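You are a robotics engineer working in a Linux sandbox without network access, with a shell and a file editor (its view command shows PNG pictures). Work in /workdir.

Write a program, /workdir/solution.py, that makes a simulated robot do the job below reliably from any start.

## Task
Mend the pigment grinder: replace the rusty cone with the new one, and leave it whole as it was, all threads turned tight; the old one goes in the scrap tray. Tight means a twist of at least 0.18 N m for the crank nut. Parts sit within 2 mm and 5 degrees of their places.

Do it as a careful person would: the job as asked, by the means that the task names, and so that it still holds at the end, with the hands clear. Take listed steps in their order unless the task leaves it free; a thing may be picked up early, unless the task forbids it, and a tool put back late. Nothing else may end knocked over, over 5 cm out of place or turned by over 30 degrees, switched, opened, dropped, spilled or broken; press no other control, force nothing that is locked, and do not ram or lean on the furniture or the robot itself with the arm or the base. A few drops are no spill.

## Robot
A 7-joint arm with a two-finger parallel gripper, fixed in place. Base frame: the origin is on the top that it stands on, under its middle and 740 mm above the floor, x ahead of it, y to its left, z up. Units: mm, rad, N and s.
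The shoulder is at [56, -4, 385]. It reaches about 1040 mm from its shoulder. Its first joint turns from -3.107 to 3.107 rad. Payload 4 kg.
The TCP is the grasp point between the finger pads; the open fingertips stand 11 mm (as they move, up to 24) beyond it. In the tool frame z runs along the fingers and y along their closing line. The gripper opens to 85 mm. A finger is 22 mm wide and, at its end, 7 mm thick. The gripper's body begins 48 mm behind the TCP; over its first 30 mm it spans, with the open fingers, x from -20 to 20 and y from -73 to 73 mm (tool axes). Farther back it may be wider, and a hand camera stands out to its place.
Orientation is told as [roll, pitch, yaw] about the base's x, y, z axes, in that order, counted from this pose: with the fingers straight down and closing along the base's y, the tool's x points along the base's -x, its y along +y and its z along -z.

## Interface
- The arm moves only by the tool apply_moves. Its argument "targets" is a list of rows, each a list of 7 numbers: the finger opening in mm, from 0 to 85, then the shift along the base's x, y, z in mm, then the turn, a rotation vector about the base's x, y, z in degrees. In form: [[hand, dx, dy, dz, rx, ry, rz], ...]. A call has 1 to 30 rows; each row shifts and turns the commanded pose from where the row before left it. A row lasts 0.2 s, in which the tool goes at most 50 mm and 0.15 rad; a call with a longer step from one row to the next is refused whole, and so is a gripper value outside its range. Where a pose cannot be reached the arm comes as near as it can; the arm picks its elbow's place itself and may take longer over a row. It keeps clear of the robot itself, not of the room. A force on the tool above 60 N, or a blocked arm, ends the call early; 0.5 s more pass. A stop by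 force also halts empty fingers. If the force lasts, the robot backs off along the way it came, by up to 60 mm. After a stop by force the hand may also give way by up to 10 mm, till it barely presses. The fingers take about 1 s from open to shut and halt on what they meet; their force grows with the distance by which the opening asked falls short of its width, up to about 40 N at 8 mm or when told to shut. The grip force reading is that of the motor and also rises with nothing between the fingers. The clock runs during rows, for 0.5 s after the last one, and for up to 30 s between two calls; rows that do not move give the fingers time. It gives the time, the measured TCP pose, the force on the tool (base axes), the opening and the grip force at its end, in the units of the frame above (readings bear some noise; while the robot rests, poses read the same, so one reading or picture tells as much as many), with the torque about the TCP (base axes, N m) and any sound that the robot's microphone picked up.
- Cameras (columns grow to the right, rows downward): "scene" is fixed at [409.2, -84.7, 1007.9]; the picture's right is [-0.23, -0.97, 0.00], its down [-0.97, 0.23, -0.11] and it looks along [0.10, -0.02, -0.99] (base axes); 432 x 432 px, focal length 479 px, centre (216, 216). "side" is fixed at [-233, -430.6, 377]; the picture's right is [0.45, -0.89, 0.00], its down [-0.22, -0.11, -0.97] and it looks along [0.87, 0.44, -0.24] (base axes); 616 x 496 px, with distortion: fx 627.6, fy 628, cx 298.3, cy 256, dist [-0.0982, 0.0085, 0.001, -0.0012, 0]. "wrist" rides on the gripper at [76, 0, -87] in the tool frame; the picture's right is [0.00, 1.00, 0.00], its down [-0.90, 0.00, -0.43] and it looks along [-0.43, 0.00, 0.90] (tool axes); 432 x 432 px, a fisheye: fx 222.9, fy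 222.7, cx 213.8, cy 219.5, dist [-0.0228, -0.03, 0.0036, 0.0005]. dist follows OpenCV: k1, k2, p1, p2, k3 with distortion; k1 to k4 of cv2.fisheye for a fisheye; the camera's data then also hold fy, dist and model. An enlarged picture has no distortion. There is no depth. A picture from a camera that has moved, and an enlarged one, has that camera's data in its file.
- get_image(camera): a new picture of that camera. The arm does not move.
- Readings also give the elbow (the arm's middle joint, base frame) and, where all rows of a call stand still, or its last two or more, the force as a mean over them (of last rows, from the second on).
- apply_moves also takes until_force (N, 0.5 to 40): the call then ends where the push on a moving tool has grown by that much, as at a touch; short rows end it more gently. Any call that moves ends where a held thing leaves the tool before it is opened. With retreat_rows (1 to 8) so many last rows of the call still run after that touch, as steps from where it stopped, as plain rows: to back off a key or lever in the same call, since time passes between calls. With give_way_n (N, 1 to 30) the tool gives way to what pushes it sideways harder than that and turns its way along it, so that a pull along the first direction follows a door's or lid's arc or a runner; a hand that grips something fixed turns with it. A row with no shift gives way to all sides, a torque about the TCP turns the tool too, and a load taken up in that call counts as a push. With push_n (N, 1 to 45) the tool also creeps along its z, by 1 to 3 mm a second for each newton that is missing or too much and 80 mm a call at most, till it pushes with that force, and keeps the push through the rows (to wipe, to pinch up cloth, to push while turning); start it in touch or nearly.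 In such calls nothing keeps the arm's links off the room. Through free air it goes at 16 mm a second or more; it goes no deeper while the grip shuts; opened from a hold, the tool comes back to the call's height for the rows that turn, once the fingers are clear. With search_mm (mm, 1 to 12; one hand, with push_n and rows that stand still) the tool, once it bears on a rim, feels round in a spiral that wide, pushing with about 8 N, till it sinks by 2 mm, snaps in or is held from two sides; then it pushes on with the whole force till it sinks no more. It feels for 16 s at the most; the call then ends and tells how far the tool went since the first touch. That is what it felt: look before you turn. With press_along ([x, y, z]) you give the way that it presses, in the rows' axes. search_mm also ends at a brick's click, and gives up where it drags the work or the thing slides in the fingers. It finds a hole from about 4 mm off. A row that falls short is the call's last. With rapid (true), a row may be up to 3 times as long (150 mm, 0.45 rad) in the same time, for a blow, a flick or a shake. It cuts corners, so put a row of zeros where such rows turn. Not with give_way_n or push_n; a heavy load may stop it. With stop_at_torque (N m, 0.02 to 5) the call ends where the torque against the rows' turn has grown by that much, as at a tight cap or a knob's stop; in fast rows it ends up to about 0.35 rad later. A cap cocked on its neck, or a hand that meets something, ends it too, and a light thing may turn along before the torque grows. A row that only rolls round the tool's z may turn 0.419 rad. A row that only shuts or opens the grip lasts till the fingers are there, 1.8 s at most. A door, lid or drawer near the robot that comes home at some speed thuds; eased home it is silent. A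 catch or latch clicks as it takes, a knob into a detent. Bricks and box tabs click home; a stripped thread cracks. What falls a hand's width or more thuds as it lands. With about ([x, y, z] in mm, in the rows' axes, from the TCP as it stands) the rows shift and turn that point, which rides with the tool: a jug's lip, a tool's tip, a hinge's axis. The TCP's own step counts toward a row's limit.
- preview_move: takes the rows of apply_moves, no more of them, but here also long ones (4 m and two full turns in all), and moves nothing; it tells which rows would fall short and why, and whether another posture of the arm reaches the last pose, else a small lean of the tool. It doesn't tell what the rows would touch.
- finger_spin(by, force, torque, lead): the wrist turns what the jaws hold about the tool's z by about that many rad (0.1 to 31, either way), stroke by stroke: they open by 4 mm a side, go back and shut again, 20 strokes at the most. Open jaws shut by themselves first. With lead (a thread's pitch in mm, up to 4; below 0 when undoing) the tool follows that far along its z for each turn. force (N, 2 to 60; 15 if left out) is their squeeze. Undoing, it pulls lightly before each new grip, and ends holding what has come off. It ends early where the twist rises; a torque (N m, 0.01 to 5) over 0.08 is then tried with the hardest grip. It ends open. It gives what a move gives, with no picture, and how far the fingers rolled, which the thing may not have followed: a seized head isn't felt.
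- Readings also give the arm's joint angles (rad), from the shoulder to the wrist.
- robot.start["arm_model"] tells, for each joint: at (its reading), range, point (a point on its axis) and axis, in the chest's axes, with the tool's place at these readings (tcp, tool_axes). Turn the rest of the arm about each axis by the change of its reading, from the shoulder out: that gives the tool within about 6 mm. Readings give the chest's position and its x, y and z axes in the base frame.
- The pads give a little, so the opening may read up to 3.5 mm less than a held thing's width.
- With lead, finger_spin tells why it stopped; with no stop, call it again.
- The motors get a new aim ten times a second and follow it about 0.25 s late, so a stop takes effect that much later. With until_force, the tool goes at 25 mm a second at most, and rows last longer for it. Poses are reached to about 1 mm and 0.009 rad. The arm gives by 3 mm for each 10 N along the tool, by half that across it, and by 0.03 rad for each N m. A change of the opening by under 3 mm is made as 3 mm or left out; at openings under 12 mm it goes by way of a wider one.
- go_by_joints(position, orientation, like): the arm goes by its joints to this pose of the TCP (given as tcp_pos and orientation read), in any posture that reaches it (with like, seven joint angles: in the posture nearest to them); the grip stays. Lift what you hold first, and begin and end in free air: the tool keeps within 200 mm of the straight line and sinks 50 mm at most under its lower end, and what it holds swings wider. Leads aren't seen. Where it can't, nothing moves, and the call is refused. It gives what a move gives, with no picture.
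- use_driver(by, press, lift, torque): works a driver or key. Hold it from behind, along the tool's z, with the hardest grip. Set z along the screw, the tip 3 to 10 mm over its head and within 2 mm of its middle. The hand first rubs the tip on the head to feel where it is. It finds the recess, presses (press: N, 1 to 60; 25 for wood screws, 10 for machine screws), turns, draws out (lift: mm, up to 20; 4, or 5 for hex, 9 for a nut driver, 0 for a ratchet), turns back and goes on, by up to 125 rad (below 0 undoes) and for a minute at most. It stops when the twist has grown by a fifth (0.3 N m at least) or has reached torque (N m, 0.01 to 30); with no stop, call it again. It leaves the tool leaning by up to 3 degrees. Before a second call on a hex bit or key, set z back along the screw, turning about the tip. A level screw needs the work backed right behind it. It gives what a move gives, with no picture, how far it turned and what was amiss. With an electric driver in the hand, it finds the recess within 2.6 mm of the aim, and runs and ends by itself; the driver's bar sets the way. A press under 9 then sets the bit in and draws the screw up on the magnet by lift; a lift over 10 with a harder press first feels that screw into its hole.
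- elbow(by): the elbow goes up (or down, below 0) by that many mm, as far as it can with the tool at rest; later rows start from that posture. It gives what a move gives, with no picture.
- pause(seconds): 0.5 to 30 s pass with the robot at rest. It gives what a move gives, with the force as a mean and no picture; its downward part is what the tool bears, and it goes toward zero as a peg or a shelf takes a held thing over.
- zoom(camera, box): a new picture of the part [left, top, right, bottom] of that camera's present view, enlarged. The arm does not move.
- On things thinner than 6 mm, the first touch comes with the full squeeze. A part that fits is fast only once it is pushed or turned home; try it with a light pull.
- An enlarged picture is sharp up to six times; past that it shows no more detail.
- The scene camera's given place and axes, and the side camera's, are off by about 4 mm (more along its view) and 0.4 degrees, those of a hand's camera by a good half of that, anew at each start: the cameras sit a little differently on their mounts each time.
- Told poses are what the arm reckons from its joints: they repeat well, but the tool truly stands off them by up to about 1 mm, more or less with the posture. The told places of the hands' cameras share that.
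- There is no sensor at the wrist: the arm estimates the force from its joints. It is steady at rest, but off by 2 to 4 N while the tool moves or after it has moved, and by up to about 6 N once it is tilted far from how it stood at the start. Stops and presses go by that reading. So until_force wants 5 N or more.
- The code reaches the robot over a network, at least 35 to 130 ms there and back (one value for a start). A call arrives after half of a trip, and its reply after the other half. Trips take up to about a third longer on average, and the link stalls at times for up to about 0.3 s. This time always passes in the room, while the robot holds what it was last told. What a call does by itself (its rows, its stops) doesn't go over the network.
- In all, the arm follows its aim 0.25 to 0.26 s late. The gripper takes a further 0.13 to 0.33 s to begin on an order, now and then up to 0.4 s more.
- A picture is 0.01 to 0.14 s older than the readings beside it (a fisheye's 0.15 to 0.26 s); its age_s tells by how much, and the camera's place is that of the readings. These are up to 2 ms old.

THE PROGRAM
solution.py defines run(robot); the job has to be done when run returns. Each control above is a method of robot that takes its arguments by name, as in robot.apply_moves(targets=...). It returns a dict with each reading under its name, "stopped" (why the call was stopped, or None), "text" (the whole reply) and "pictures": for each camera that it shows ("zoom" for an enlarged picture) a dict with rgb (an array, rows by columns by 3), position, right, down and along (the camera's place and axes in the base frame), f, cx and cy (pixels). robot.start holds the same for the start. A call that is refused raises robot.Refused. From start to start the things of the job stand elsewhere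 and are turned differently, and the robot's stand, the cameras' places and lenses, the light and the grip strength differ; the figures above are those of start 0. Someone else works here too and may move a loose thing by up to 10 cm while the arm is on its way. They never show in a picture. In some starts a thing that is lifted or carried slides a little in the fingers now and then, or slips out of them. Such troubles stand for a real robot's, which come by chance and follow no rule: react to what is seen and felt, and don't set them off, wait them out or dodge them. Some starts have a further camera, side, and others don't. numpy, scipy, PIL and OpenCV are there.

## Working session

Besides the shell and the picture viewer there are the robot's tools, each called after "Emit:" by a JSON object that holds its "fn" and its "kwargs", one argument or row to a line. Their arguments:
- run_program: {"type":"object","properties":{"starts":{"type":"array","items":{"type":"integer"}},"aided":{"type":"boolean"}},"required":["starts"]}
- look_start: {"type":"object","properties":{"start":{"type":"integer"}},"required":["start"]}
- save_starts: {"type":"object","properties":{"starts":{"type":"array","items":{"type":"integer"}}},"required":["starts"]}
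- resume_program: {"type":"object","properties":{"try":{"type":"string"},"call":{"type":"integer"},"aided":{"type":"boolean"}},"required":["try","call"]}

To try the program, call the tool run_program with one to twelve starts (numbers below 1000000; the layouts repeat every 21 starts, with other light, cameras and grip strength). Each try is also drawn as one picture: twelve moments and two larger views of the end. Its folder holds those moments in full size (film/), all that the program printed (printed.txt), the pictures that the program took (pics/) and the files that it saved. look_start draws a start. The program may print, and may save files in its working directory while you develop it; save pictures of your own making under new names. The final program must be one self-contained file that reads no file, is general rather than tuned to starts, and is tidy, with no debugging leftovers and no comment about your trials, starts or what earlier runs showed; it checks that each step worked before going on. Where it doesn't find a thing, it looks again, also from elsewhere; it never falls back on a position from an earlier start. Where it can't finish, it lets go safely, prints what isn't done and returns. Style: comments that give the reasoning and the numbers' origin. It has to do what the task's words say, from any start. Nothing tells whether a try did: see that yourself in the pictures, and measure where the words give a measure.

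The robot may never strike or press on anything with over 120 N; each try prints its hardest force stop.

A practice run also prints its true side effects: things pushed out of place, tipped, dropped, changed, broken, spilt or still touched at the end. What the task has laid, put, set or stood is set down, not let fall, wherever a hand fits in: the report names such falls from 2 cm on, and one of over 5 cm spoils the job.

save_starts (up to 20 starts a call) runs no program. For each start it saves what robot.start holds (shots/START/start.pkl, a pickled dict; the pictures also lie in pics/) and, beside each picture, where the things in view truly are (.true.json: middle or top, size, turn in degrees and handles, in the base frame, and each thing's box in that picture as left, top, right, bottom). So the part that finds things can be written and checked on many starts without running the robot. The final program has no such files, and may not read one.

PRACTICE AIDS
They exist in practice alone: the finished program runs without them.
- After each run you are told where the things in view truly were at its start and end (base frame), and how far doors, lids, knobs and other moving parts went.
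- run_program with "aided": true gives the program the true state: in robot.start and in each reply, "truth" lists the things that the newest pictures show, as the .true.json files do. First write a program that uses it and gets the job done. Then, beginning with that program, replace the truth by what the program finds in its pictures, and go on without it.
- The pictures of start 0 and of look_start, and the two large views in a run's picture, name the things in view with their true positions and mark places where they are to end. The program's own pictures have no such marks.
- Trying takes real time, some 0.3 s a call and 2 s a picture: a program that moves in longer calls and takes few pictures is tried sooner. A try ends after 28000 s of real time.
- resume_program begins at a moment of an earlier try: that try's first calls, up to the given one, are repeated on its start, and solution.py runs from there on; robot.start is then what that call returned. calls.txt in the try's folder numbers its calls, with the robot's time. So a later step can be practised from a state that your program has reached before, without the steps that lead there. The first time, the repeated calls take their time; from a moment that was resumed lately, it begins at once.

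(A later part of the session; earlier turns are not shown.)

```bash
cd /workdir && wc -l core.py tail.py x_lay.py && sed -n 1,420p core.py
```

```text
 1665 core.py
  134 tail.py
   49 x_lay.py
 1848 total
"""Replace the rusty cone of the pigment grinder and leave the grinder whole and tight.

The grinder is a stack on one spindle: cone, hopper, cover, crank and nut. The program unscrews
the nut, lays the parts out on free bench, sets the rusty cone into the scrap tray and builds the
stack again round the new cone. Every part is found by matching its rims, which are circles of
known size, to the edges in the hand camera's pictures, and is looked at again before each grip.

Units are mm, rad, N and N m, in the base frame unless a comment says otherwise. The sizes of
the parts are measured from calibrated pictures of them.
"""
import cv2
import numpy as np
from scipy import ndimage
from scipy.optimize import least_squares
from scipy.spatial.transform import Rotation


class Mishap(Exception):
    """A step didn't work, but may after a new look."""


class Failure(Exception):
    """The job can't be finished."""


# ---------------------------------------------------------------------------------- geometry

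UP = np.array([0.0, 0.0, 1.0])
FLAT = np.array([1.0, 1.0, 0.0])
UPRIGHT = np.eye(3)


def turn(vector):
    return Rotation.from_rotvec(vector).as_matrix()


def wrap(angle):
    return (angle + np.pi) % (2 * np.pi) - np.pi


def way(angle):
    """The level unit vector at this angle from the base's x."""
    return np.stack([np.cos(angle), np.sin(angle), np.zeros_like(angle, float)], -1)


def length(vector):
    return np.linalg.norm(vector, axis=-1)


def tilt_of(axis):
    """The rotation vector that takes the vertical to this axis."""
    normal = np.cross(UP, axis)
    return normal / max(length(normal), 1e-9) * np.arctan2(length(normal), axis[2])


def yaw_of(axes):
    """Where the x of these axes points once their z is set vertical."""
    x = turn(-tilt_of(axes[:, 2] * np.sign(axes[2, 2]))) @ axes[:, 0]
    return np.arctan2(x[1], x[0])


def tool_axes(heading, tilt=(0, 0, 0)):
    """Fingers down, the camera's side towards the heading, and all that tilted."""
    return turn(tilt) @ turn(heading * UP) @ np.diag([1.0, -1.0, -1.0])


def grid(centre, half, step):
    line = np.arange(-round(half / step), round(half / step) + 1) * step
    x, y = np.meshgrid(line, line)
    return centre + np.stack([x, y, 0 * x], -1)


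# ------------------------------------------------------------------------------------- parts
# A shape is a list of edge points in the part's own axes (origin in the middle of its foot).
# Each row holds the point, the edge's direction there, and two normals that have to face the
# camera for the edge to show. A normal of zeros asks nothing.

NEAR, FAR = 1, -1


def rim(height, radius, side=0, count=48, flank=0.0):
    """A circle that shows all round or on one side, unless a flank of this slope hides it."""
    out = way((np.arange(count) + 0.5) * 2 * np.pi / count)
    return np.hstack([out * radius + UP * height, np.cross(UP, out), out * side + UP * flank / 4,
                      out * bool(flank) + UP * flank])


def straight(start, end, count=16):
    along = np.subtract(end, start) / length(np.subtract(end, start))
    return np.hstack([np.linspace(start, end, count), np.tile(along, (count, 1)),
                      np.zeros((count, 6))])


def shifted(shape, offset):
    return shape + np.r_[offset, np.zeros(9)]


def bore(height):
    """The 8.6 mm bore with its 1 mm chamfer."""
    return np.vstack([rim(height, 5.3, count=32), rim(height - 1, 4.3, FAR, 32)])


# Colours are (log red/green, log green/blue, log brightness) less those of the bench's wood,
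# which takes out the light and the camera's colour cast. Each is a lowest and a highest triple.
WOOD = (-0.10, -0.11, -0.65), (0.11, 0.14, 0.50)
RED = (0.20, -0.45, -1.40), (0.90, -0.05, -0.30)
BLUE = (-1.20, -1.30, -1.50), (-0.15, -0.38, 0.50)
BRASS = (-0.15, 0.18, -1.60), (0.40, 0.90, 0.60)
STEEL = (-0.45, -0.55, -0.55), (0.05, -0.12, 1.00)
BLACK = (-0.45, -0.55, -1.70), (0.10, -0.10, -0.35)
RUST = (0.03, -0.30, -1.50), (0.50, 0.10, -0.05)
BROWN = (0.03, -0.25, -1.30), (0.30, 0.12, 0.20)


class Part:
    """What a part looks like, how it is held, and where it is believed to be.

    face is a circle (height, radius) on which its colour shows; pinch is the height at which
    the pads' ends bear, and width its width there; seat is its foot's height in the grinder.
    """

    def __init__(self, name, shape, colour, face, top, radius, pinch, width, seat, lever=None):
        self.name, self.colour, self.face = name, colour, rim(*face)[:, :3]
        self.top, self.radius, self.pinch, self.width, self.seat = top, radius, pinch, width, seat
        self.round = np.vstack(shape)
        self.mouth = self.round[0, 2]  # the height of the bore's upper end
        self.lever = lever
        self.shape = np.vstack(shape + [lever]) if lever is not None else self.round
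        self.opening = min(width + 24, 80)
        self.foot, self.axes = None, UPRIGHT
        self.level = seat  # its foot's height while it is on the spindle
        self.home = 0.0    # the way that it points in the grinder
        self.lost = True

    def middle(self):
        level = (self.shape[:, :3].min(0) + self.shape[:, :3].max(0)) / 2 * FLAT
        return self.foot + self.axes @ (level + UP * self.top / 2)

    def extent(self):
        """The radius round its middle that a picture of it has to cover."""
        return 54 if self.lever is not None else np.hypot(self.radius, self.top / 2) + 12


KNOB = 61  # from the crank's bore to its knob
SPINDLE_TOP = 129
NUT_FREE = SPINDLE_TOP - 1.6  # the chamfers let the loose nut sink this far
SPINDLE_TIP = rim(SPINDLE_TOP, 3.1)
RECESS_TOP = 52  # the ring that takes the hopper
RECESS = np.vstack([rim(RECESS_TOP, 29.5, count=64), rim(RECESS_TOP, 33.2, count=32)])
BASE = np.vstack([straight(a + 11 * UP, b + 11 * UP) for a, b in (
    (way(k) * 51.6 - way(k + np.pi / 2) * 44, way(k) * 51.6 + way(k + np.pi / 2) * 44)
    for k in np.arange(4) * np.pi / 2)])


def make_parts():
    cone = [rim(34, 9.7), rim(33, 10.7, NEAR), bore(34), rim(8, 19.6, FAR, 64, 0.55),
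            rim(1.5, 19.9, NEAR, 64)]
    hopper = [rim(44, 27), rim(44, 25), rim(43, 28), rim(43, 24, FAR), rim(1, 24, FAR),
              rim(1, 28, NEAR)]
    cover = [rim(22, 11), bore(22), rim(11, 11, NEAR), rim(9, 28, FAR, 96), rim(6.5, 28, NEAR, 96)]
    lever = np.vstack([straight((16, y, 5), (48, y, 5)) for y in (-5.5, 5.5)]
                      + [shifted(rim(21.5, 8.6, count=24), (KNOB, 0, 0))])
    nut = [rim(17, 13), rim(16, 14), bore(17), rim(6, 14.1, NEAR)]
    return (Part('rusty cone', cone, RUST, (34, 7.5), 34, 20, 29, 22, 46),
            Part('new cone', cone, STEEL, (34, 7.5), 34, 20, 29, 22, 46),
            Part('hopper', hopper, BRASS, (44, 26), 44, 28, 30, 56, 46),
            Part('cover', cover, BLACK, (10, 19), 22, 28, 17, 22, 84),
            Part('crank', [rim(14, 11), bore(14)], STEEL, (14, 8), 30, 11, 7, 22, 106, lever),
            Part('nut', nut, BRASS, (17, 9), 17, 14, 11, 28, 120))


# A part that slips may land in another pose. Such a pose is a part with axes of its own, with a
# hull (its outermost points) and a roll: the turn about its x or y that takes its weight some
# 10 degrees past the balance, so that it settles upright, or in a pose nearer to that.

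class Overturned(Part):
    """A part that lies upside down."""

    def __init__(self, part, shape, face, pinch, roll=0.0, lever=None):
        top, width = shape[0][0, 2], 2 * part.radius
        super().__init__(part.name, shape, part.colour, (top, face), top, part.radius, pinch, width,
                         0, lever)
        self.hull = np.vstack([part.round, rim(0, face)])[:, :3] * [1, 1, -1] + UP * top
        self.roll, self.push = np.array([0, -roll, 0]), 0.0
        self.opening, self.lost = width + 14, False


def overturned_poses(part):
    """Upside down, unless it is a cone, whose tip is too small to stay on."""
    if part.name == 'nut':
        return [Overturned(part, [rim(17, 9), bore(17), rim(13, 9, NEAR), rim(11, 14)], 7, 6, 1.95)]
    if part.name == 'cover':
        shape = [rim(22, 22.3), bore(22), rim(21, 23.3), rim(16, 28, count=96)]
        return [Overturned(part, shape, 15, 7.5, 1.8)]
    if part.name == 'hopper':  # this end has no inner chamfer
        shape = [rim(44, 27), rim(44, 24), rim(43, 28), rim(1, 24, FAR), rim(1, 28, NEAR)]
        return [Overturned(part, shape, 25.5, 15, np.pi / 2)]
    if part.name == 'crank':
        lever = np.vstack([straight((13, y, 14), (66, y, 14), 22) for y in (-5.5, 5.5)]
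                          + [straight((67, -4, 14), (67, 4, 14), 12)])
        return [Overturned(part, [rim(14, 11), bore(14)], 8, 7, lever=lever)]
    return []


class Fallen(Part):
    """A part that has rolled over about its x and lies on the bench.

    Its new origin lies under the grip, and its new x is the hand's heading. The vectors given are
    in the part's first axes: its edges as seen from above, its hull, the vertical, the heading and
    the grip.
    """

    def __init__(self, name, colour, edges, hull, up, front, grip, width, roll=0.0, push=0.0):
        left = np.cross(up, front)
        axes = np.column_stack([np.cross(left, up), left, up])
        axes /= length(axes.T)
        hull = (np.vstack(hull)[:, :3] - grip) @ axes
        height = -hull[:, 2].min()
        rows = shifted(np.vstack(edges), np.negative(grip)).reshape(-1, 4, 3) @ axes
        shape = shifted(rows.reshape(-1, 12), UP * height)
        pinch = max(height - 7, 5.5)  # the fingers end 5 mm lower
        super().__init__(name, [shape], colour, (height, 3), 2 * height, width / 2, pinch, width, 0)
        self.opening = width + 14
        self.lever = shape  # every edge tells its direction
        self.hull, self.roll, self.push = hull + UP * height, -roll * axes[0], push


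def end_edges(height, radius, outwards, up):
    """The rim of an end face: all of it if that faces up, else its upper half."""
    edge = rim(height, radius, count=24)
    return edge[(edge[:, 1] * up[1] > 0.27 * radius) | (up[2] * outwards > 0.3)]


def fallen_crank(angle):
    """On its side the crank is held by the knob. On its back, where the arm covers that, by the
    arm; it would then roll on to a leaning finger, so it is pushed over."""
    on_back, side = abs(angle) > 2.5, np.sign(angle)
    up = [0.24 if on_back else -0.08, np.sin(angle), np.cos(angle)]  # hub and knob both bear
    knob = [shifted(rim(height, radius), (KNOB, 0, 0)) for height, radius in ((24, 8.6), (30, 3))]
    hull = [rim(0, 11), rim(14, 11), *knob]
    edges = [end_edges(0, 11, -1, up), end_edges(14, 11, 1, up)]
    edges += [straight((14, 5.5 * side * y, z), (66, 5.5 * side * y, z), 20)
              for y, z in ((1, 0), (-1, 0) if on_back else (1, 5))]
    if on_back:
        edges += [rim(0, 5.3, count=12), straight((67, -4, 0), (67, 4, 0), 6)]
        return Fallen('crank', STEEL, edges, hull, up, way(0.0), (32, 0, 2.5), 11, push=27)
    edges.append(straight((KNOB - 3, 0, 30), (KNOB + 3, 0, 30), 4))
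    for x in (-1, 1):
        edges += [straight((11 * x, 0, 6), (11 * x, 0, 13), 5),
                  straight((KNOB + 5 * x, 0, 11), (KNOB + 8.2 * x, 0, 21), 8)]
    return Fallen('crank', BROWN, edges, hull, up, UP, (KNOB, 0, 23), 17, roll=0.8 * side)


def fallen_round(part, profile, angle, grip, roll):
    """A round part on its flank, from the heights and radii of that. It is held across."""
    up = [0, np.sin(angle), np.cos(angle)]
    edges = [end_edges(*profile[0], -1, up), end_edges(*profile[-1], 1, up)]
    edges += [straight((r * x, 0, z + 1), (next_r * x, 0, next_z - 1), int(next_z - z) // 2)
              for (z, r), (next_z, next_r) in zip(profile, profile[1:]) for x in (-1, 1)]
    hull = [rim(*circle) for circle in profile]
    return Fallen(part.name, part.colour, edges, hull, up, UP, (0, 0, grip), 2 * part.radius, roll)


def fallen_poses(part):
    if part.name == 'crank':  # 1.44 is its side; at the other angles it leans on something
        angles = np.outer([1.05, 1.44, 1.85, 2.25], [-1, 1]).ravel()
        return [fallen_crank(angle) for angle in (np.pi, *angles)]
    if part.name == 'hopper':
        return [fallen_round(part, [(0, 28), (44, 28)], np.pi / 2, 22, 0.85)]
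    if part.name == 'nut':  # on its band, or on the edges of its band and its boss
        profile = [(0, 9), (4, 9), (6, 14), (17, 14)]
        return [fallen_round(part, profile, angle, 11, angle - 0.3) for angle in (np.pi / 2, 0.87)]
    if 'cone' in part.name:
        return [fallen_round(part, [(0, 19.7), (8, 19.7), (23, 11), (34, 10.7)], 1.9, 5, 1.3)]
    return []  # the cover is too thin to stay on its edge


# ---------------------------------------------------------------------------------- pictures

GOOD_MATCH = 0.5  # a rim that is there scores 0.6 to 0.9, wood grain and paint below 0.4


def within(colours, limits):
    return ((colours >= limits[0]) & (colours <= limits[1])).all(-1)


class View:
    """A picture without distortion and the camera that took it."""

    def __init__(self, picture, correction=np.zeros(6), wood=None, hand=None):
        self.rgb = picture['rgb'].astype(np.float32)
        self.focal = picture['f']
        self.centre = np.array([picture['cx'], picture['cy']]) - 0.5
        self.told = (np.array(picture['position'], float),
                     np.column_stack([picture['right'], picture['down'], picture['along']]))
        self.correct(correction)
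        self.wood = self.wood_colour() if wood is None else wood
        self.hand = hand  # the tool's place, axes and finger gap
        self.fields = {}

    def correct(self, correction):
        """Shift and turn the told camera by six numbers in its own axes."""
        origin, axes = self.told
        self.origin, self.axes = origin + axes @ correction[:3], axes @ turn(correction[3:])

    def local(self, points):
        return (points - self.origin) @ self.axes

    def pixels(self, points):
        local = self.local(points)
        return self.focal * local[..., :2] / np.maximum(local[..., 2:], 1e-3) + self.centre

    def scale(self, point):
        """Pixels per mm at this point."""
        return self.focal / max(self.local(point)[2], 30)

    def shows(self, pixels):
        return ((pixels >= 2) & (pixels <= np.array(self.rgb.shape[1::-1]) - 3)).all(-1)

    @staticmethod
    def sample(image, pixels):
        table = np.clip(pixels, -1e4, 1e4).reshape(-1, pixels.shape[-2], 2).astype(np.float32)
        values = cv2.remap(image, table, None, cv2.INTER_LINEAR, borderMode=cv2.BORDER_REPLICATE)
        return values.reshape(*pixels.shape[:-1], -1)

    def tints(self):
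        log = np.log(cv2.GaussianBlur(self.rgb, (0, 0), 0.8) + 6)
        return np.dstack([log[..., 0] - log[..., 1], log[..., 1] - log[..., 2], log.mean(2)])

    def wood_colour(self):
        """The bench is by far the largest light orange thing in a wide picture."""
        tints = self.tints()
        orange = tints[within(tints, ((0.1, 0.29, 4.3), (0.55, 0.65, 6)))]
        return np.median(orange, 0) if len(orange) else np.array([0.27, 0.4, 4.8])

    def colours(self, points):
        """The colour at each point, relative to the wood; NaN outside the picture."""
        pixels = self.pixels(points)
        values = self.sample(self.tints(), pixels) - self.wood
        return np.where(self.shows(pixels)[..., None], values, np.nan)

    def smoothed(self, sigma):
        # The logarithm lets edges on the black cover count like those on bright steel.
        return cv2.GaussianBlur(np.log(self.rgb + 40), (0, 0), sigma)

    def edge_field(self, sigma):
        """Edge direction as a complex number of twice the angle, of size 1 on a clear edge."""
        sigma = round(sigma, 1)
        if sigma not in self.fields:
            image = self.smoothed(sigma)
            dx, dy = (cv2.Sobel(image, -1, *order) * sigma / 8 for order in ((1, 0), (0, 1)))
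            xx, yy, xy = (dx * dx).sum(2), (dy * dy).sum(2), (dx * dy).sum(2)
            self.fields[sigma] = (xx - yy + 2j * xy) / (xx + yy + 0.03 ** 2)  # 0.03: the grain
        return self.fields[sigma]

    def behind_fingers(self, points):
        """A finger is 22 mm wide, with its link as thick, and ends 20 mm beyond the TCP."""
        position, axes, gap = self.hand
        points, eye = (points - position) @ axes, (self.origin - position) @ axes
        share = (np.linspace(-15, 20, 8)[:, None] - eye[2]) / (points[:, 2] - eye[2])
        x, y, _ = abs(eye + share[..., None] * (points - eye)).T
        return ((share.T < 1) & (x < 11) & (y > gap / 2 + 1) & (y < gap / 2 + 22)).any(1)

    def outline(self, shape, foot, axes):
        """The shape's points that face the camera, their pixels, and their normals there."""
        points = foot + shape[:, :3] @ axes.T
        sight = (self.origin - points) / length(self.origin - points)[:, None]
        facing = ~self.behind_fingers(points)
        for face in shape[:, 6:9], shape[:, 9:]:
            facing &= (((face @ axes.T) * sight).sum(1) > 0.08) | ~face.any(1)
        pixels = self.pixels(points)
        along = self.pixels(points + 0.1 * shape[:, 3:6] @ axes.T) - pixels
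        normals = along[:, ::-1] * [1, -1] / np.maximum(length(along), 1e-9)[:, None]
        return shape[facing, :3], pixels[facing], normals[facing]

    def match(self, shape, feet, axes, blur=0.2):
        """For each foot, how well the picture's edges run along the shape's (-1 to 1)."""
        feet = np.reshape(feet, (-1, 3))
        field = self.edge_field(max(1.0, blur * self.scale(feet.mean(0))))
        points, _, normals = self.outline(shape, feet.mean(0), axes)
        wanted = (normals[:, 0] - 1j * normals[:, 1]) ** 2
        scores = []
        for some in np.array_split(feet, len(feet) // 4000 + 1):
            pixels = self.pixels(some[:, None] + points @ axes.T)
            shown = self.shows(pixels)
            index = np.rint(pixels * shown[..., None]).astype(int)
            scores.append(((field[index[..., 1], index[..., 0]] * wanted).real * shown).sum(1))
        return np.concatenate(scores) / max(len(points), 1)

    def nearest_edges(self, pixels, normals, reach):
        """The edge next to each pixel along its normal, and how clear it is (0 to 1)."""
        steps = np.arange(-np.ceil(2 * reach + 2), np.ceil(2 * reach + 2) + 0.1, 0.5)
        lines = self.sample(self.smoothed(1.0), pixels[:, None] + steps[:, None] * normals[:, None])
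        slope = length(lines[:, 2:] - lines[:, :-2])
        before, here, after, steps = slope[:, :-2], slope[:, 1:-1], slope[:, 2:], steps[2:-2]
        clear = (here > before) * (here >= after) * here ** 2 / (here ** 2 + 0.05 ** 2)
        best = np.arange(len(pixels)), (clear * np.exp(-0.5 * (steps / reach) ** 2)).argmax(1)
        bend = np.minimum(before - 2 * here + after, -1e-9)
        offset = steps[best[1]] + np.clip(0.25 * (before - after) / bend, -0.5, 0.5)[best]
        return pixels + offset[:, None] * normals, clear[best]


def refine(views, shape, foot, axes, lift=0.0, tilt=0.0, yaw=0.0):
    """Fit a pose to the edges. The foot is free to shift level; lift, tilt and yaw say by about
    how much it may change in those ways."""
    slack = np.array([3, 3, lift, tilt, tilt, yaw])
    change = np.zeros(6)

    def pose(change):
        return foot + (change * slack)[:3], turn((change * slack)[3:]) @ axes

    def misses(change):
        at, held = pose(change)
        rows = [change]
        for view, points, edges, normals, clear, unit in seen:
            miss = ((view.pixels(at + points @ held.T) - edges) * normals).sum(1) / unit
            rows.append(np.sqrt(clear / 2) * miss / np.sqrt(1 + miss ** 2))  # outliers level off
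        return np.concatenate(rows)

    for reach in (0.7, 0.4, 0.3, 0.25):  # mm; neighbouring rims lie 1 mm apart
```

```bash
cd /workdir && sed -n 420,860p core.py
```

```text
    for reach in (0.7, 0.4, 0.3, 0.25):  # mm; neighbouring rims lie 1 mm apart
        seen = []
        for view in views:
            points, pixels, normals = view.outline(shape, *pose(change))
            shown, span = view.shows(pixels), reach * view.scale(foot)
            if shown.any():
                edges, clear = view.nearest_edges(pixels[shown], normals[shown], max(1.0, span))
                unit = max(0.5, 0.4 * span)
                seen.append((view, points[shown], edges, normals[shown], clear, unit))
        change = least_squares(misses, change, method='lm').x
    return pose(change)


def best_place(view, shape, foot, axes, half):
    """The best matching foot within half mm of this one, at its height."""
    for half, step in ((half, 0.8), (1.2, 0.3)):
        feet = grid(foot, half, step).reshape(-1, 3)
        foot = feet[view.match(shape, feet, axes, 0.8 * step).argmax()]
    return foot


def locate(view, shape, foot, axes, half):
    """The same, fitted to the edges."""
    return refine([view], shape, best_place(view, shape, foot, axes, half), axes)[0]


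def best_yaw(view, shape, foot, yaws):
    scores = [view.match(shape, foot, turn(yaw * UP), 0.8)[0] for yaw in yaws]
    return turn(yaws[np.argmax(scores)] * UP)


def best_tilt(views, part, foot, axes, tilts):
    """The best matching of these tilts. They keep the mouth, the plainest feature, in place."""
    mouth = foot + axes[:, 2] * part.mouth
    poses = [(mouth - held[:, 2] * part.mouth, held) for held in turn(tilts) @ axes]
    # The mouth's own rims hardly change with the tilt, so only the others have a vote.
    shape = part.shape[length(part.shape[:, :3] - UP * part.mouth) > 13]
    return max(poses, key=lambda pose: sum(view.match(shape, *pose, 0.8)[0] for view in views))


def peaks(scores, places, count, apart):
    """The places of the highest local maxima, which lie at least so many cells apart."""
    top = scores == ndimage.maximum_filter(scores, 2 * apart + 1)
    order = np.argsort(-scores[top])[:count]
    return list(zip(scores[top][order], places[top][order]))


def has_colour(view, part, foot, axes):
    colours = view.colours(foot + part.face @ axes.T)
    return within(colours, part.colour).mean() > 0.4


def candidates(view, part, centre, half):
    """Scores and poses in a wide picture at which this part may stand, upright or leaning."""
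    feet = grid(centre, half, 1.5)
    stances = [UPRIGHT] + [turn(0.3 * way(k * np.pi / 3)) for k in range(6)]
    found = []
    for axes in stances:
        scores = view.match(part.round, feet, axes, 1.0).reshape(feet.shape[:2])
        for score, foot in peaks(scores, feet, 5, 8):
            if score > 0.3 and has_colour(view, part, foot, axes):
                foot, held = refine([view], part.round, foot, axes, tilt=0.1)
                if part.lever is not None:
                    held = best_yaw(view, part.lever, foot, np.arange(0, 2 * np.pi, 0.03))
                found.append((view.match(part.shape, foot, held)[0], foot, held))
        if found and max(entry[0] for entry in found) > 0.7:
            break
    return [entry for entry in found if entry[0] > GOOD_MATCH - 0.05]


def measure(views, part):
    """Fit height and tilt to two close pictures, for a part may stand on the board, or its edge.
    Tells how well the worse of them matches."""
    sight = (views[0].origin - part.foot) / (views[0].origin - part.foot)[2]
    foot = best_place(views[0], part.shape, part.foot, part.axes, 10)
    feet = foot + np.arange(-12, 12, 0.5)[:, None] * sight  # all alike in the first picture
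    foot = feet[views[1].match(part.shape, feet, part.axes, 0.6).argmax()]
    yaw = 0.05 * (part.lever is not None)
    foot, axes = refine(views, part.shape, foot, part.axes, 4, 0.15, yaw)
    foot, axes = foot + (axes[:, 2] - UP) * part.mouth, turn(UP * yaw_of(axes))
    upright = refine(views, part.shape, foot, axes, 4, 0, yaw)
    leaning = best_tilt(views, part, foot, axes, grid(np.zeros(3), 0.5, 0.04).reshape(-1, 3))
    for _ in range(2):
        leaning = refine(views, part.shape, *leaning, 4, 0.15, yaw)
    scores = [np.mean([view.match(part.shape, *pose) for view in views])
              for pose in (upright, leaning)]
    leans = scores[1] > scores[0] + 0.04  # more freedom always gains a little
    part.foot, part.axes = leaning if leans else upright
    if part.foot[2] < -4 or not any(has_colour(view, part, part.foot, part.axes) for view in views):
        return 0.0
    feet = grid(part.foot, 0.9, 0.3)  # each picture shares the arm's error of up to 1 mm
    return min(view.match(part.shape, feet, part.axes).max() for view in views)


def find_fallen(view, part, feet):
    """The part as it lies, if it lies at one of these places."""
    stances = turn(np.arange(0, 2 * np.pi, 0.08)[:, None] * UP)
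    best, least = None, GOOD_MATCH
    for pose in fallen_poses(part):
        colours = view.colours(feet[:, None] + pose.face[::6])
        near = feet[(within(colours, pose.colour) & ~within(colours, WOOD)).mean(1) > 0.6]
        if len(near):
            scores = np.array([view.match(pose.shape, near, axes, 1.4) for axes in stances])
            stance, foot = np.unravel_index(scores.argmax(), scores.shape)
            foot = best_place(view, pose.shape, near[foot], stances[stance], 3)
            pose.foot, pose.axes = refine([view], pose.shape, foot, stances[stance], yaw=0.05)
            score = view.match(pose.shape, pose.foot, pose.axes, 0.3)[0]
            if score > least:
                best, least = pose, score
    return best


def red_bases(view, centre, half):
    """Places where a dark red plate stands on wood. The leaflet's grinders stand on white."""
    cells = grid(centre * FLAT + 15 * UP, half, 4.0)
    colours = view.colours(cells)
    distance = length(grid(np.zeros(3), 112, 4.0))

    def share(mask, region):
        return cv2.filter2D(mask.astype(np.float32), -1, region / region.sum())

    red = share(within(colours, RED), distance < 56)
    wood = share(within(colours, WOOD), (distance > 76) & (distance < 112))
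    return [cell * FLAT for score, cell in peaks(red * wood, cells, 3, 15) if score > 0.06]


def blue_tray(view, centre, half):
    """The middle of a whole blue square of the tray's size (110 mm), or None."""
    cells = grid(centre * FLAT + 22 * UP, half, 2.0)  # just under its rim
    blue = ndimage.binary_closing(within(view.colours(cells), BLUE), iterations=2)
    labels, count = ndimage.label(ndimage.binary_opening(blue, iterations=1))
    for label in 1 + np.argsort(-np.bincount(labels.ravel())[1:])[:3]:
        middle, sides, _ = cv2.minAreaRect(cells[labels == label][:, :2].astype(np.float32))
        if 95 < min(sides) and max(sides) < 140:
            return np.array([*middle, 0.0])
    return None


class Bench:
    """A map of the bench top, from wide pictures taken at several places."""

    STEP = 3.0

    def __init__(self, views, grinder):
        self.cells = grid(grinder, 510, self.STEP)
        colours = np.array([view.colours(self.cells) for view in views])
        wood = within(colours, WOOD).any(0)
        top = self.grown(self.grown(wood, -3), 21) | (length(self.cells - grinder) < 70)
        labels, _ = ndimage.label(self.grown(top, -18))
        top = ndimage.binary_fill_holes(labels == labels[self.index(grinder)])
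        self.to_edge = self.distance(top) - self.distance(~top)
        # Paint lies flat, so it looks the same from two places; whatever stands up does not, even
        # if it is wooden. Paint differs by 0.04 at most, a block 24 mm high by 0.13 and more.
        self.to_thing = self.distance(self.parallax(colours[..., 2]) < 0.06)

    @staticmethod
    def parallax(maps):
        """How much the fine detail differs between the two maps of brightness that agree best."""
        blur = ndimage.gaussian_filter
        detail = [blur(image, 1) - blur(image, 5) for image in np.nan_to_num(maps)]
        unseen = np.isnan(maps)
        return np.sqrt(np.min([blur((detail[a] - detail[b]) ** 2 + (unseen[a] | unseen[b]), 2)
                               for a in range(len(maps)) for b in range(a)], 0))

    def distance(self, mask):
        return ndimage.distance_transform_edt(np.pad(mask, 1))[1:-1, 1:-1] * self.STEP

    def grown(self, mask, by):
        return self.distance(mask) > -by if by < 0 else self.distance(~mask) <= by

    def forget(self, point, radius):
        near = length(self.cells - point * FLAT) < radius
        self.to_thing = self.distance((self.to_thing > 0) | near)

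    def index(self, points):
        index = np.rint((points - self.cells[0, 0]) / self.STEP).astype(int)
        index = np.clip(index, 0, len(self.cells) - 1)
        return index[..., 1], index[..., 0]

    def inset(self, points):
        """How far inside the bench's edge and the leaflet's foot these points lie."""
        return self.to_edge[self.index(points)]

    def clearance(self, points):
        return np.minimum(self.inset(points), self.to_thing[self.index(points)])


# --------------------------------------------------------------------------------------- arm

WRIST = 310            # from the TCP back to the wrist joint
WRIST_REACH = 258, 700  # radii round the first joint within which the wrist gets over the bench
PAD_END = 18           # the pads bear this far beyond the TCP; the fingers end 5 mm further


class Arm:
    """Absolute moves on top of the robot's relative rows, and the hand camera."""

    def __init__(self, robot):
        start = robot.start
        self.robot = robot
        self.pivot = np.add(start['chest position'], start['arm_model']['point'][0]) * FLAT
        self.opening = min(85.0, start['finger_gap'])
        self.held = None
        self.read(start)
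        self.aim, self.aim_axes = self.position, self.axes
        self.lens = start['pictures']['wrist']
        camera = np.column_stack([self.lens['right'], self.lens['down'], self.lens['along']])
        self.camera = self.axes.T @ (self.lens['position'] - self.position), self.axes.T @ camera
        self.correction = np.zeros(6)
        self.wood = None

    def read(self, reply):
        self.position = np.array(reply['tcp_pos'], float)
        self.axes = (Rotation.from_euler('xyz', reply['orientation']).as_matrix()
                     @ np.diag([-1.0, 1.0, -1.0]))
        self.gap = reply['finger_gap']

    def azimuth(self, point):
        return np.arctan2(point[..., 1] - self.pivot[1], point[..., 0] - self.pivot[0])

    def radius(self, point):
        return length((point - self.pivot) * FLAT)

    def lean(self, point, tilt=np.zeros(3)):
        """This tilt of the tool, with as much lean added as the wrist needs to get there."""
        radius = self.radius(point + turn(tilt) @ UP * WRIST)
        angle = np.arcsin(np.clip((np.clip(radius, *WRIST_REACH) - radius) / WRIST, -0.6, 0.6))
        return tilt + angle * way(self.azimuth(point) + np.pi / 2)

    def follow(self, poses, **options):
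        """Go through these poses, one a row. Tells whether the tool got to the last."""
        for first in range(0, len(poses), 30):
            path = [(self.aim, self.aim_axes)] + poses[first:first + 30]
            rows = []
            for (start, start_axes), (end, end_axes) in zip(path, path[1:]):
                rotation = Rotation.from_matrix(end_axes @ start_axes.T).as_rotvec(degrees=True)
                rows.append([float(x) for x in (self.opening, *(end - start), *rotation)])
            reply = self.robot.apply_moves(targets=rows, **options)
            self.aim, self.aim_axes = path[-1]
            self.read(reply)
            short = bool(reply['stopped']) or length(self.position - self.aim) > 6
            if short or 'push_n' in options:  # the robot then counts on from where it is
                self.aim, self.aim_axes = self.position, self.axes
            if self.held and self.gap < self.held.width - 5:  # the pads give by 3.5 mm at most
                part, self.held = self.held, None
                part.foot, part.lost = self.position * FLAT, True
                raise Mishap(f'the {part.name} slipped out of the fingers')
            if reply['stopped'] and 'blocked' in reply['stopped']:
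                raise Mishap('the arm was blocked')
            if short:
                return False
        return True

    def move(self, position, axes=None, step=45, settle=False, **options):
        """Swing round the first joint to a pose. The heading is counted from the arm's own
        direction, which is the last joint's angle, so that joint never crosses its stop."""
        axes = self.aim_axes if axes is None else axes
        start, end = ([self.azimuth(p), self.radius(p), p[2], wrap(yaw_of(a) - self.azimuth(p)),
                       *tilt_of(-a[:, 2])]
                      for p, a in ((self.aim, self.aim_axes), (position, axes)))
        change = np.subtract(end, start)
        change[0] = wrap(change[0])
        travel = length([change[0] * max(start[1], end[1]), change[1], change[2]])
        rotation = abs(change[0] + change[3]) + length(change[4:])
        count = int(np.ceil(max(1, travel / step, rotation / 0.14)))
        stations = np.linspace(start, start + change, count + 1)[1:]
        poses = [(self.pivot + way(angle) * radius + UP * height, tool_axes(angle + heading, tilt))
                 for angle, radius, height, heading, *tilt in stations]
        # The arm lags by 0.25 s and a picture by as much: two still rows keep it sharp in place.
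        return self.follow(poses + poses[-1:] * (2 * settle), **options)

    def roll(self, angle, about, rise=0.0):
        """Turn about the vertical through a point, rising evenly."""
        count = int(np.ceil(abs(angle) / 0.4))  # a row may roll by 0.419
        turns = [(k / count, turn(UP * angle * k / count)) for k in range(1, count + 1)]
        poses = [(about + spin @ (self.aim - about) + UP * rise * share, spin @ self.aim_axes)
                 for share, spin in turns]
        return self.follow(poses)

    def fingers(self, opening):
        self.opening = opening
        self.follow([(self.aim, self.aim_axes)])

    def tighten(self, angle, lead, torque):
        """Screw a thing down. Tells how far it turned, and whether it came to the torque."""
        reply = self.robot.finger_spin(by=angle, force=30, torque=torque, lead=lead)
        self.read(reply)
        self.aim, self.aim_axes, self.opening = self.position, self.axes, self.gap
        return abs(reply['fingers rolled']), 'torque asked for' in reply['text']

    def look(self, point, radius):
        """An enlarged hand picture of a ball round this point."""
        origin, axes = self.camera
        x, y, z = axes.T @ (self.axes.T @ (point - self.position) - origin)
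        angle = np.arctan2(np.hypot(x, y), z)
        angle *= np.polyval([*self.lens['dist'][::-1], 1], angle ** 2)  # the fisheye's law
        middle = self.lens['f'] * angle * np.array([x, y]) / max(np.hypot(x, y), 1e-9)
        size = self.lens['rgb'].shape[0]
        half = self.lens['f'] * np.arctan(radius / length([x, y, z]))
        half = np.clip(half, size / 12, size / 2.5)  # past six times it gets no sharper
        u, v = np.clip(middle + [self.lens['cx'], self.lens['cy']], half, size - half)
        box = [int(u - half), int(v - half), int(u + half), int(v + half)]
        return View(self.robot.zoom(camera='wrist', box=box)['pictures']['zoom'],
                    self.correction, self.wood, (self.position, self.axes, self.gap))

    def hold(self, part):
        """Note where the part sits in the hand."""
        self.held = part
        self.grasp = self.axes.T @ (part.foot - self.position), self.axes.T @ part.axes

    def carried(self):
        """The held part's foot and axes as the hand stands now."""
        return self.position + self.axes @ self.grasp[0], self.axes @ self.grasp[1]

    def twist(self):
        """The held part's direction, counted from the hand's heading."""
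        return yaw_of(self.carried()[1]) - yaw_of(self.axes)

    def carry(self, foot, axes=None, step=32, **options):
        """Move so that the held part's foot comes to this point."""
        axes = self.aim_axes if axes is None else axes
        return self.move(foot - axes @ self.grasp[0], axes, step, **options)


# --------------------------------------------------------------------------------------- job

SURVEY_HEIGHT = 340  # the TCP's; the leaflet, the tallest thing on the bench, is 265 high
TRAVEL_HEIGHT = 185  # the TCP's; the fingertips then pass 25 mm over the whole grinder
CARRY_HEIGHT = 150   # a held part's foot, 13 mm over the whole grinder
LEAN = 0.86          # the most that the hand can lean with its camera towards the bench
LEAN_HEIGHT = 280    # from here up the wrist is bent by 0.8 and more
TOUCH = 7            # N; the force reading is off by up to 4 N in motion
PITCH = 1.25         # the spindle's M8 thread
STROKE = 4.0         # rad a grip, well within the last joint's range of 6.1
RISE = STROKE * PITCH / (2 * np.pi)
TIGHT = 0.3          # N m; the 0.18 asked for and a margin for the reading
TRIES = 8


class Job:

    def __init__(self, robot):
        self.robot = robot
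        self.arm = Arm(robot)
        self.parts = make_parts()
        self.rusty, self.new, self.hopper, self.cover, self.crank, self.nut = self.parts
        self.stack = [self.rusty, self.hopper, self.cover, self.crank, self.nut]  # on the spindle
        self.spindle = self.base_axes = self.tray = self.board = self.bench = None
        self.bad_spots, self.kept_free = [], []

    def steps(self):
        steps = [('find the grinder, the tray and the new cone', self.survey)]
        for part in (self.nut, self.crank, self.cover, self.hopper):
            steps.append((f'take off the {part.name}', lambda part=part: self.park(part)))
        steps.append(('put the rusty cone into the scrap tray', self.scrap))
        for part in (self.new, self.hopper, self.cover, self.crank):
            steps.append((f'fit the {part.name}', lambda part=part: self.fit(part)))
        return steps + [('screw on the nut and tighten it', self.screw_on)]

    def attempt(self, step):
        """Every step starts from what it sees and holds, so it can simply be begun again."""
        for left in reversed(range(TRIES)):
            try:
                return step()
            except Mishap as mishap:
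                if not left:
                    raise Failure(mishap)

    # ----- getting about

    def rise(self, height=TRAVEL_HEIGHT):
        arm = self.arm
        if arm.held:
            foot = arm.carried()[0]
            height = max(height, arm.position[2] - foot[2] + CARRY_HEIGHT)
            if length((foot - self.spindle) * FLAT) < 10 and foot[2] < SPINDLE_TOP + 3:
                self.draw_off(arm.held, foot[2])
        if arm.aim[2] < height - 1:
            arm.move(arm.aim * FLAT + UP * height, step=25 if arm.held else 45)

    def draw_off(self, part, level):
        """Slowly up the spindle: a part that sticks would lift the whole grinder."""
        arm = self.arm
        start = arm.aim
        if not arm.move(start + UP * (SPINDLE_TOP + 6 - level), step=5, until_force=15):
            arm.move(start, step=5, until_force=15)
            self.release()
            part.level = np.clip(level, part.seat, NUT_FREE - 0.5)
            self.stack.append(part)
            raise Mishap(f'the {part.name} sticks on the spindle')

    def travel(self, position, axes):
        """Go up, across and down, so that nothing on the bench is in the way."""
        self.rise(max(position[2], TRAVEL_HEIGHT))
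        down = self.arm.aim[2] > position[2] + 1
        self.arm.move(position * FLAT + UP * self.arm.aim[2], axes, settle=not down)
        if down:
            self.arm.move(position, settle=True)

    def look_down(self, point, radius, height=SURVEY_HEIGHT):
        """A picture from nearly straight over a point; the camera is 76 mm ahead of the TCP."""
        arm = self.arm
        heading = arm.azimuth(point)
        place = arm.pivot + way(heading) * np.clip(arm.radius(point) - 50, 260, 640)
        self.travel(place + UP * height, tool_axes(heading))
        return arm.look(point, radius)

    # ----- finding things

    def survey(self):
        arm = self.arm
        self.rise(SURVEY_HEIGHT)
        self.find_grinder(self.grinder_guesses())
        self.calibrate()
        view = self.look_down(self.spindle + 60 * UP, 100, 260)
        self.base_axes = self.sight_base(view, np.arange(0, np.pi / 2, 0.02))
        foot = self.spindle + UP * self.crank.seat
        axes = best_yaw(view, self.crank.lever, foot, np.arange(0, 2 * np.pi, 0.02))
        _, axes = refine([view], self.crank.lever, foot, axes, yaw=0.05)
        if view.match(self.crank.lever, foot, axes, 0.5)[0] < GOOD_MATCH:
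            raise Mishap("the crank's arm can't be made out")
        self.crank.axes, self.crank.home = axes, yaw_of(axes)
        along = way(arm.azimuth(self.spindle))
        views = [self.look_down(arm.pivot + along * radius, 600) for radius in (660, 480, 300)]
        self.bench = Bench(views, self.spindle)
        trays = [blue_tray(view, self.spindle, 500) for view in views]
        self.tray = next((tray for tray in trays if tray is not None), None)
        if self.tray is None:
            self.find_tray()
        self.find(self.new)
        self.board = self.new.foot
        self.bench.forget(self.board, 45)  # the cone and its board are kept track of as discs
        self.kept_free = [self.free_spot(self.hopper)[0]]  # the widest grip has the first choice

    def grinder_guesses(self):
        """Where to look: what the scene camera shows, then all round the arm."""
        arm = self.arm
        rows, columns = self.robot.start['pictures']['scene']['rgb'].shape[:2]
        for _ in range(2):
            picture = self.robot.zoom(camera='scene', box=[0, 0, columns, rows])['pictures']['zoom']
            for place in red_bases(View(picture), arm.pivot, 800):
```

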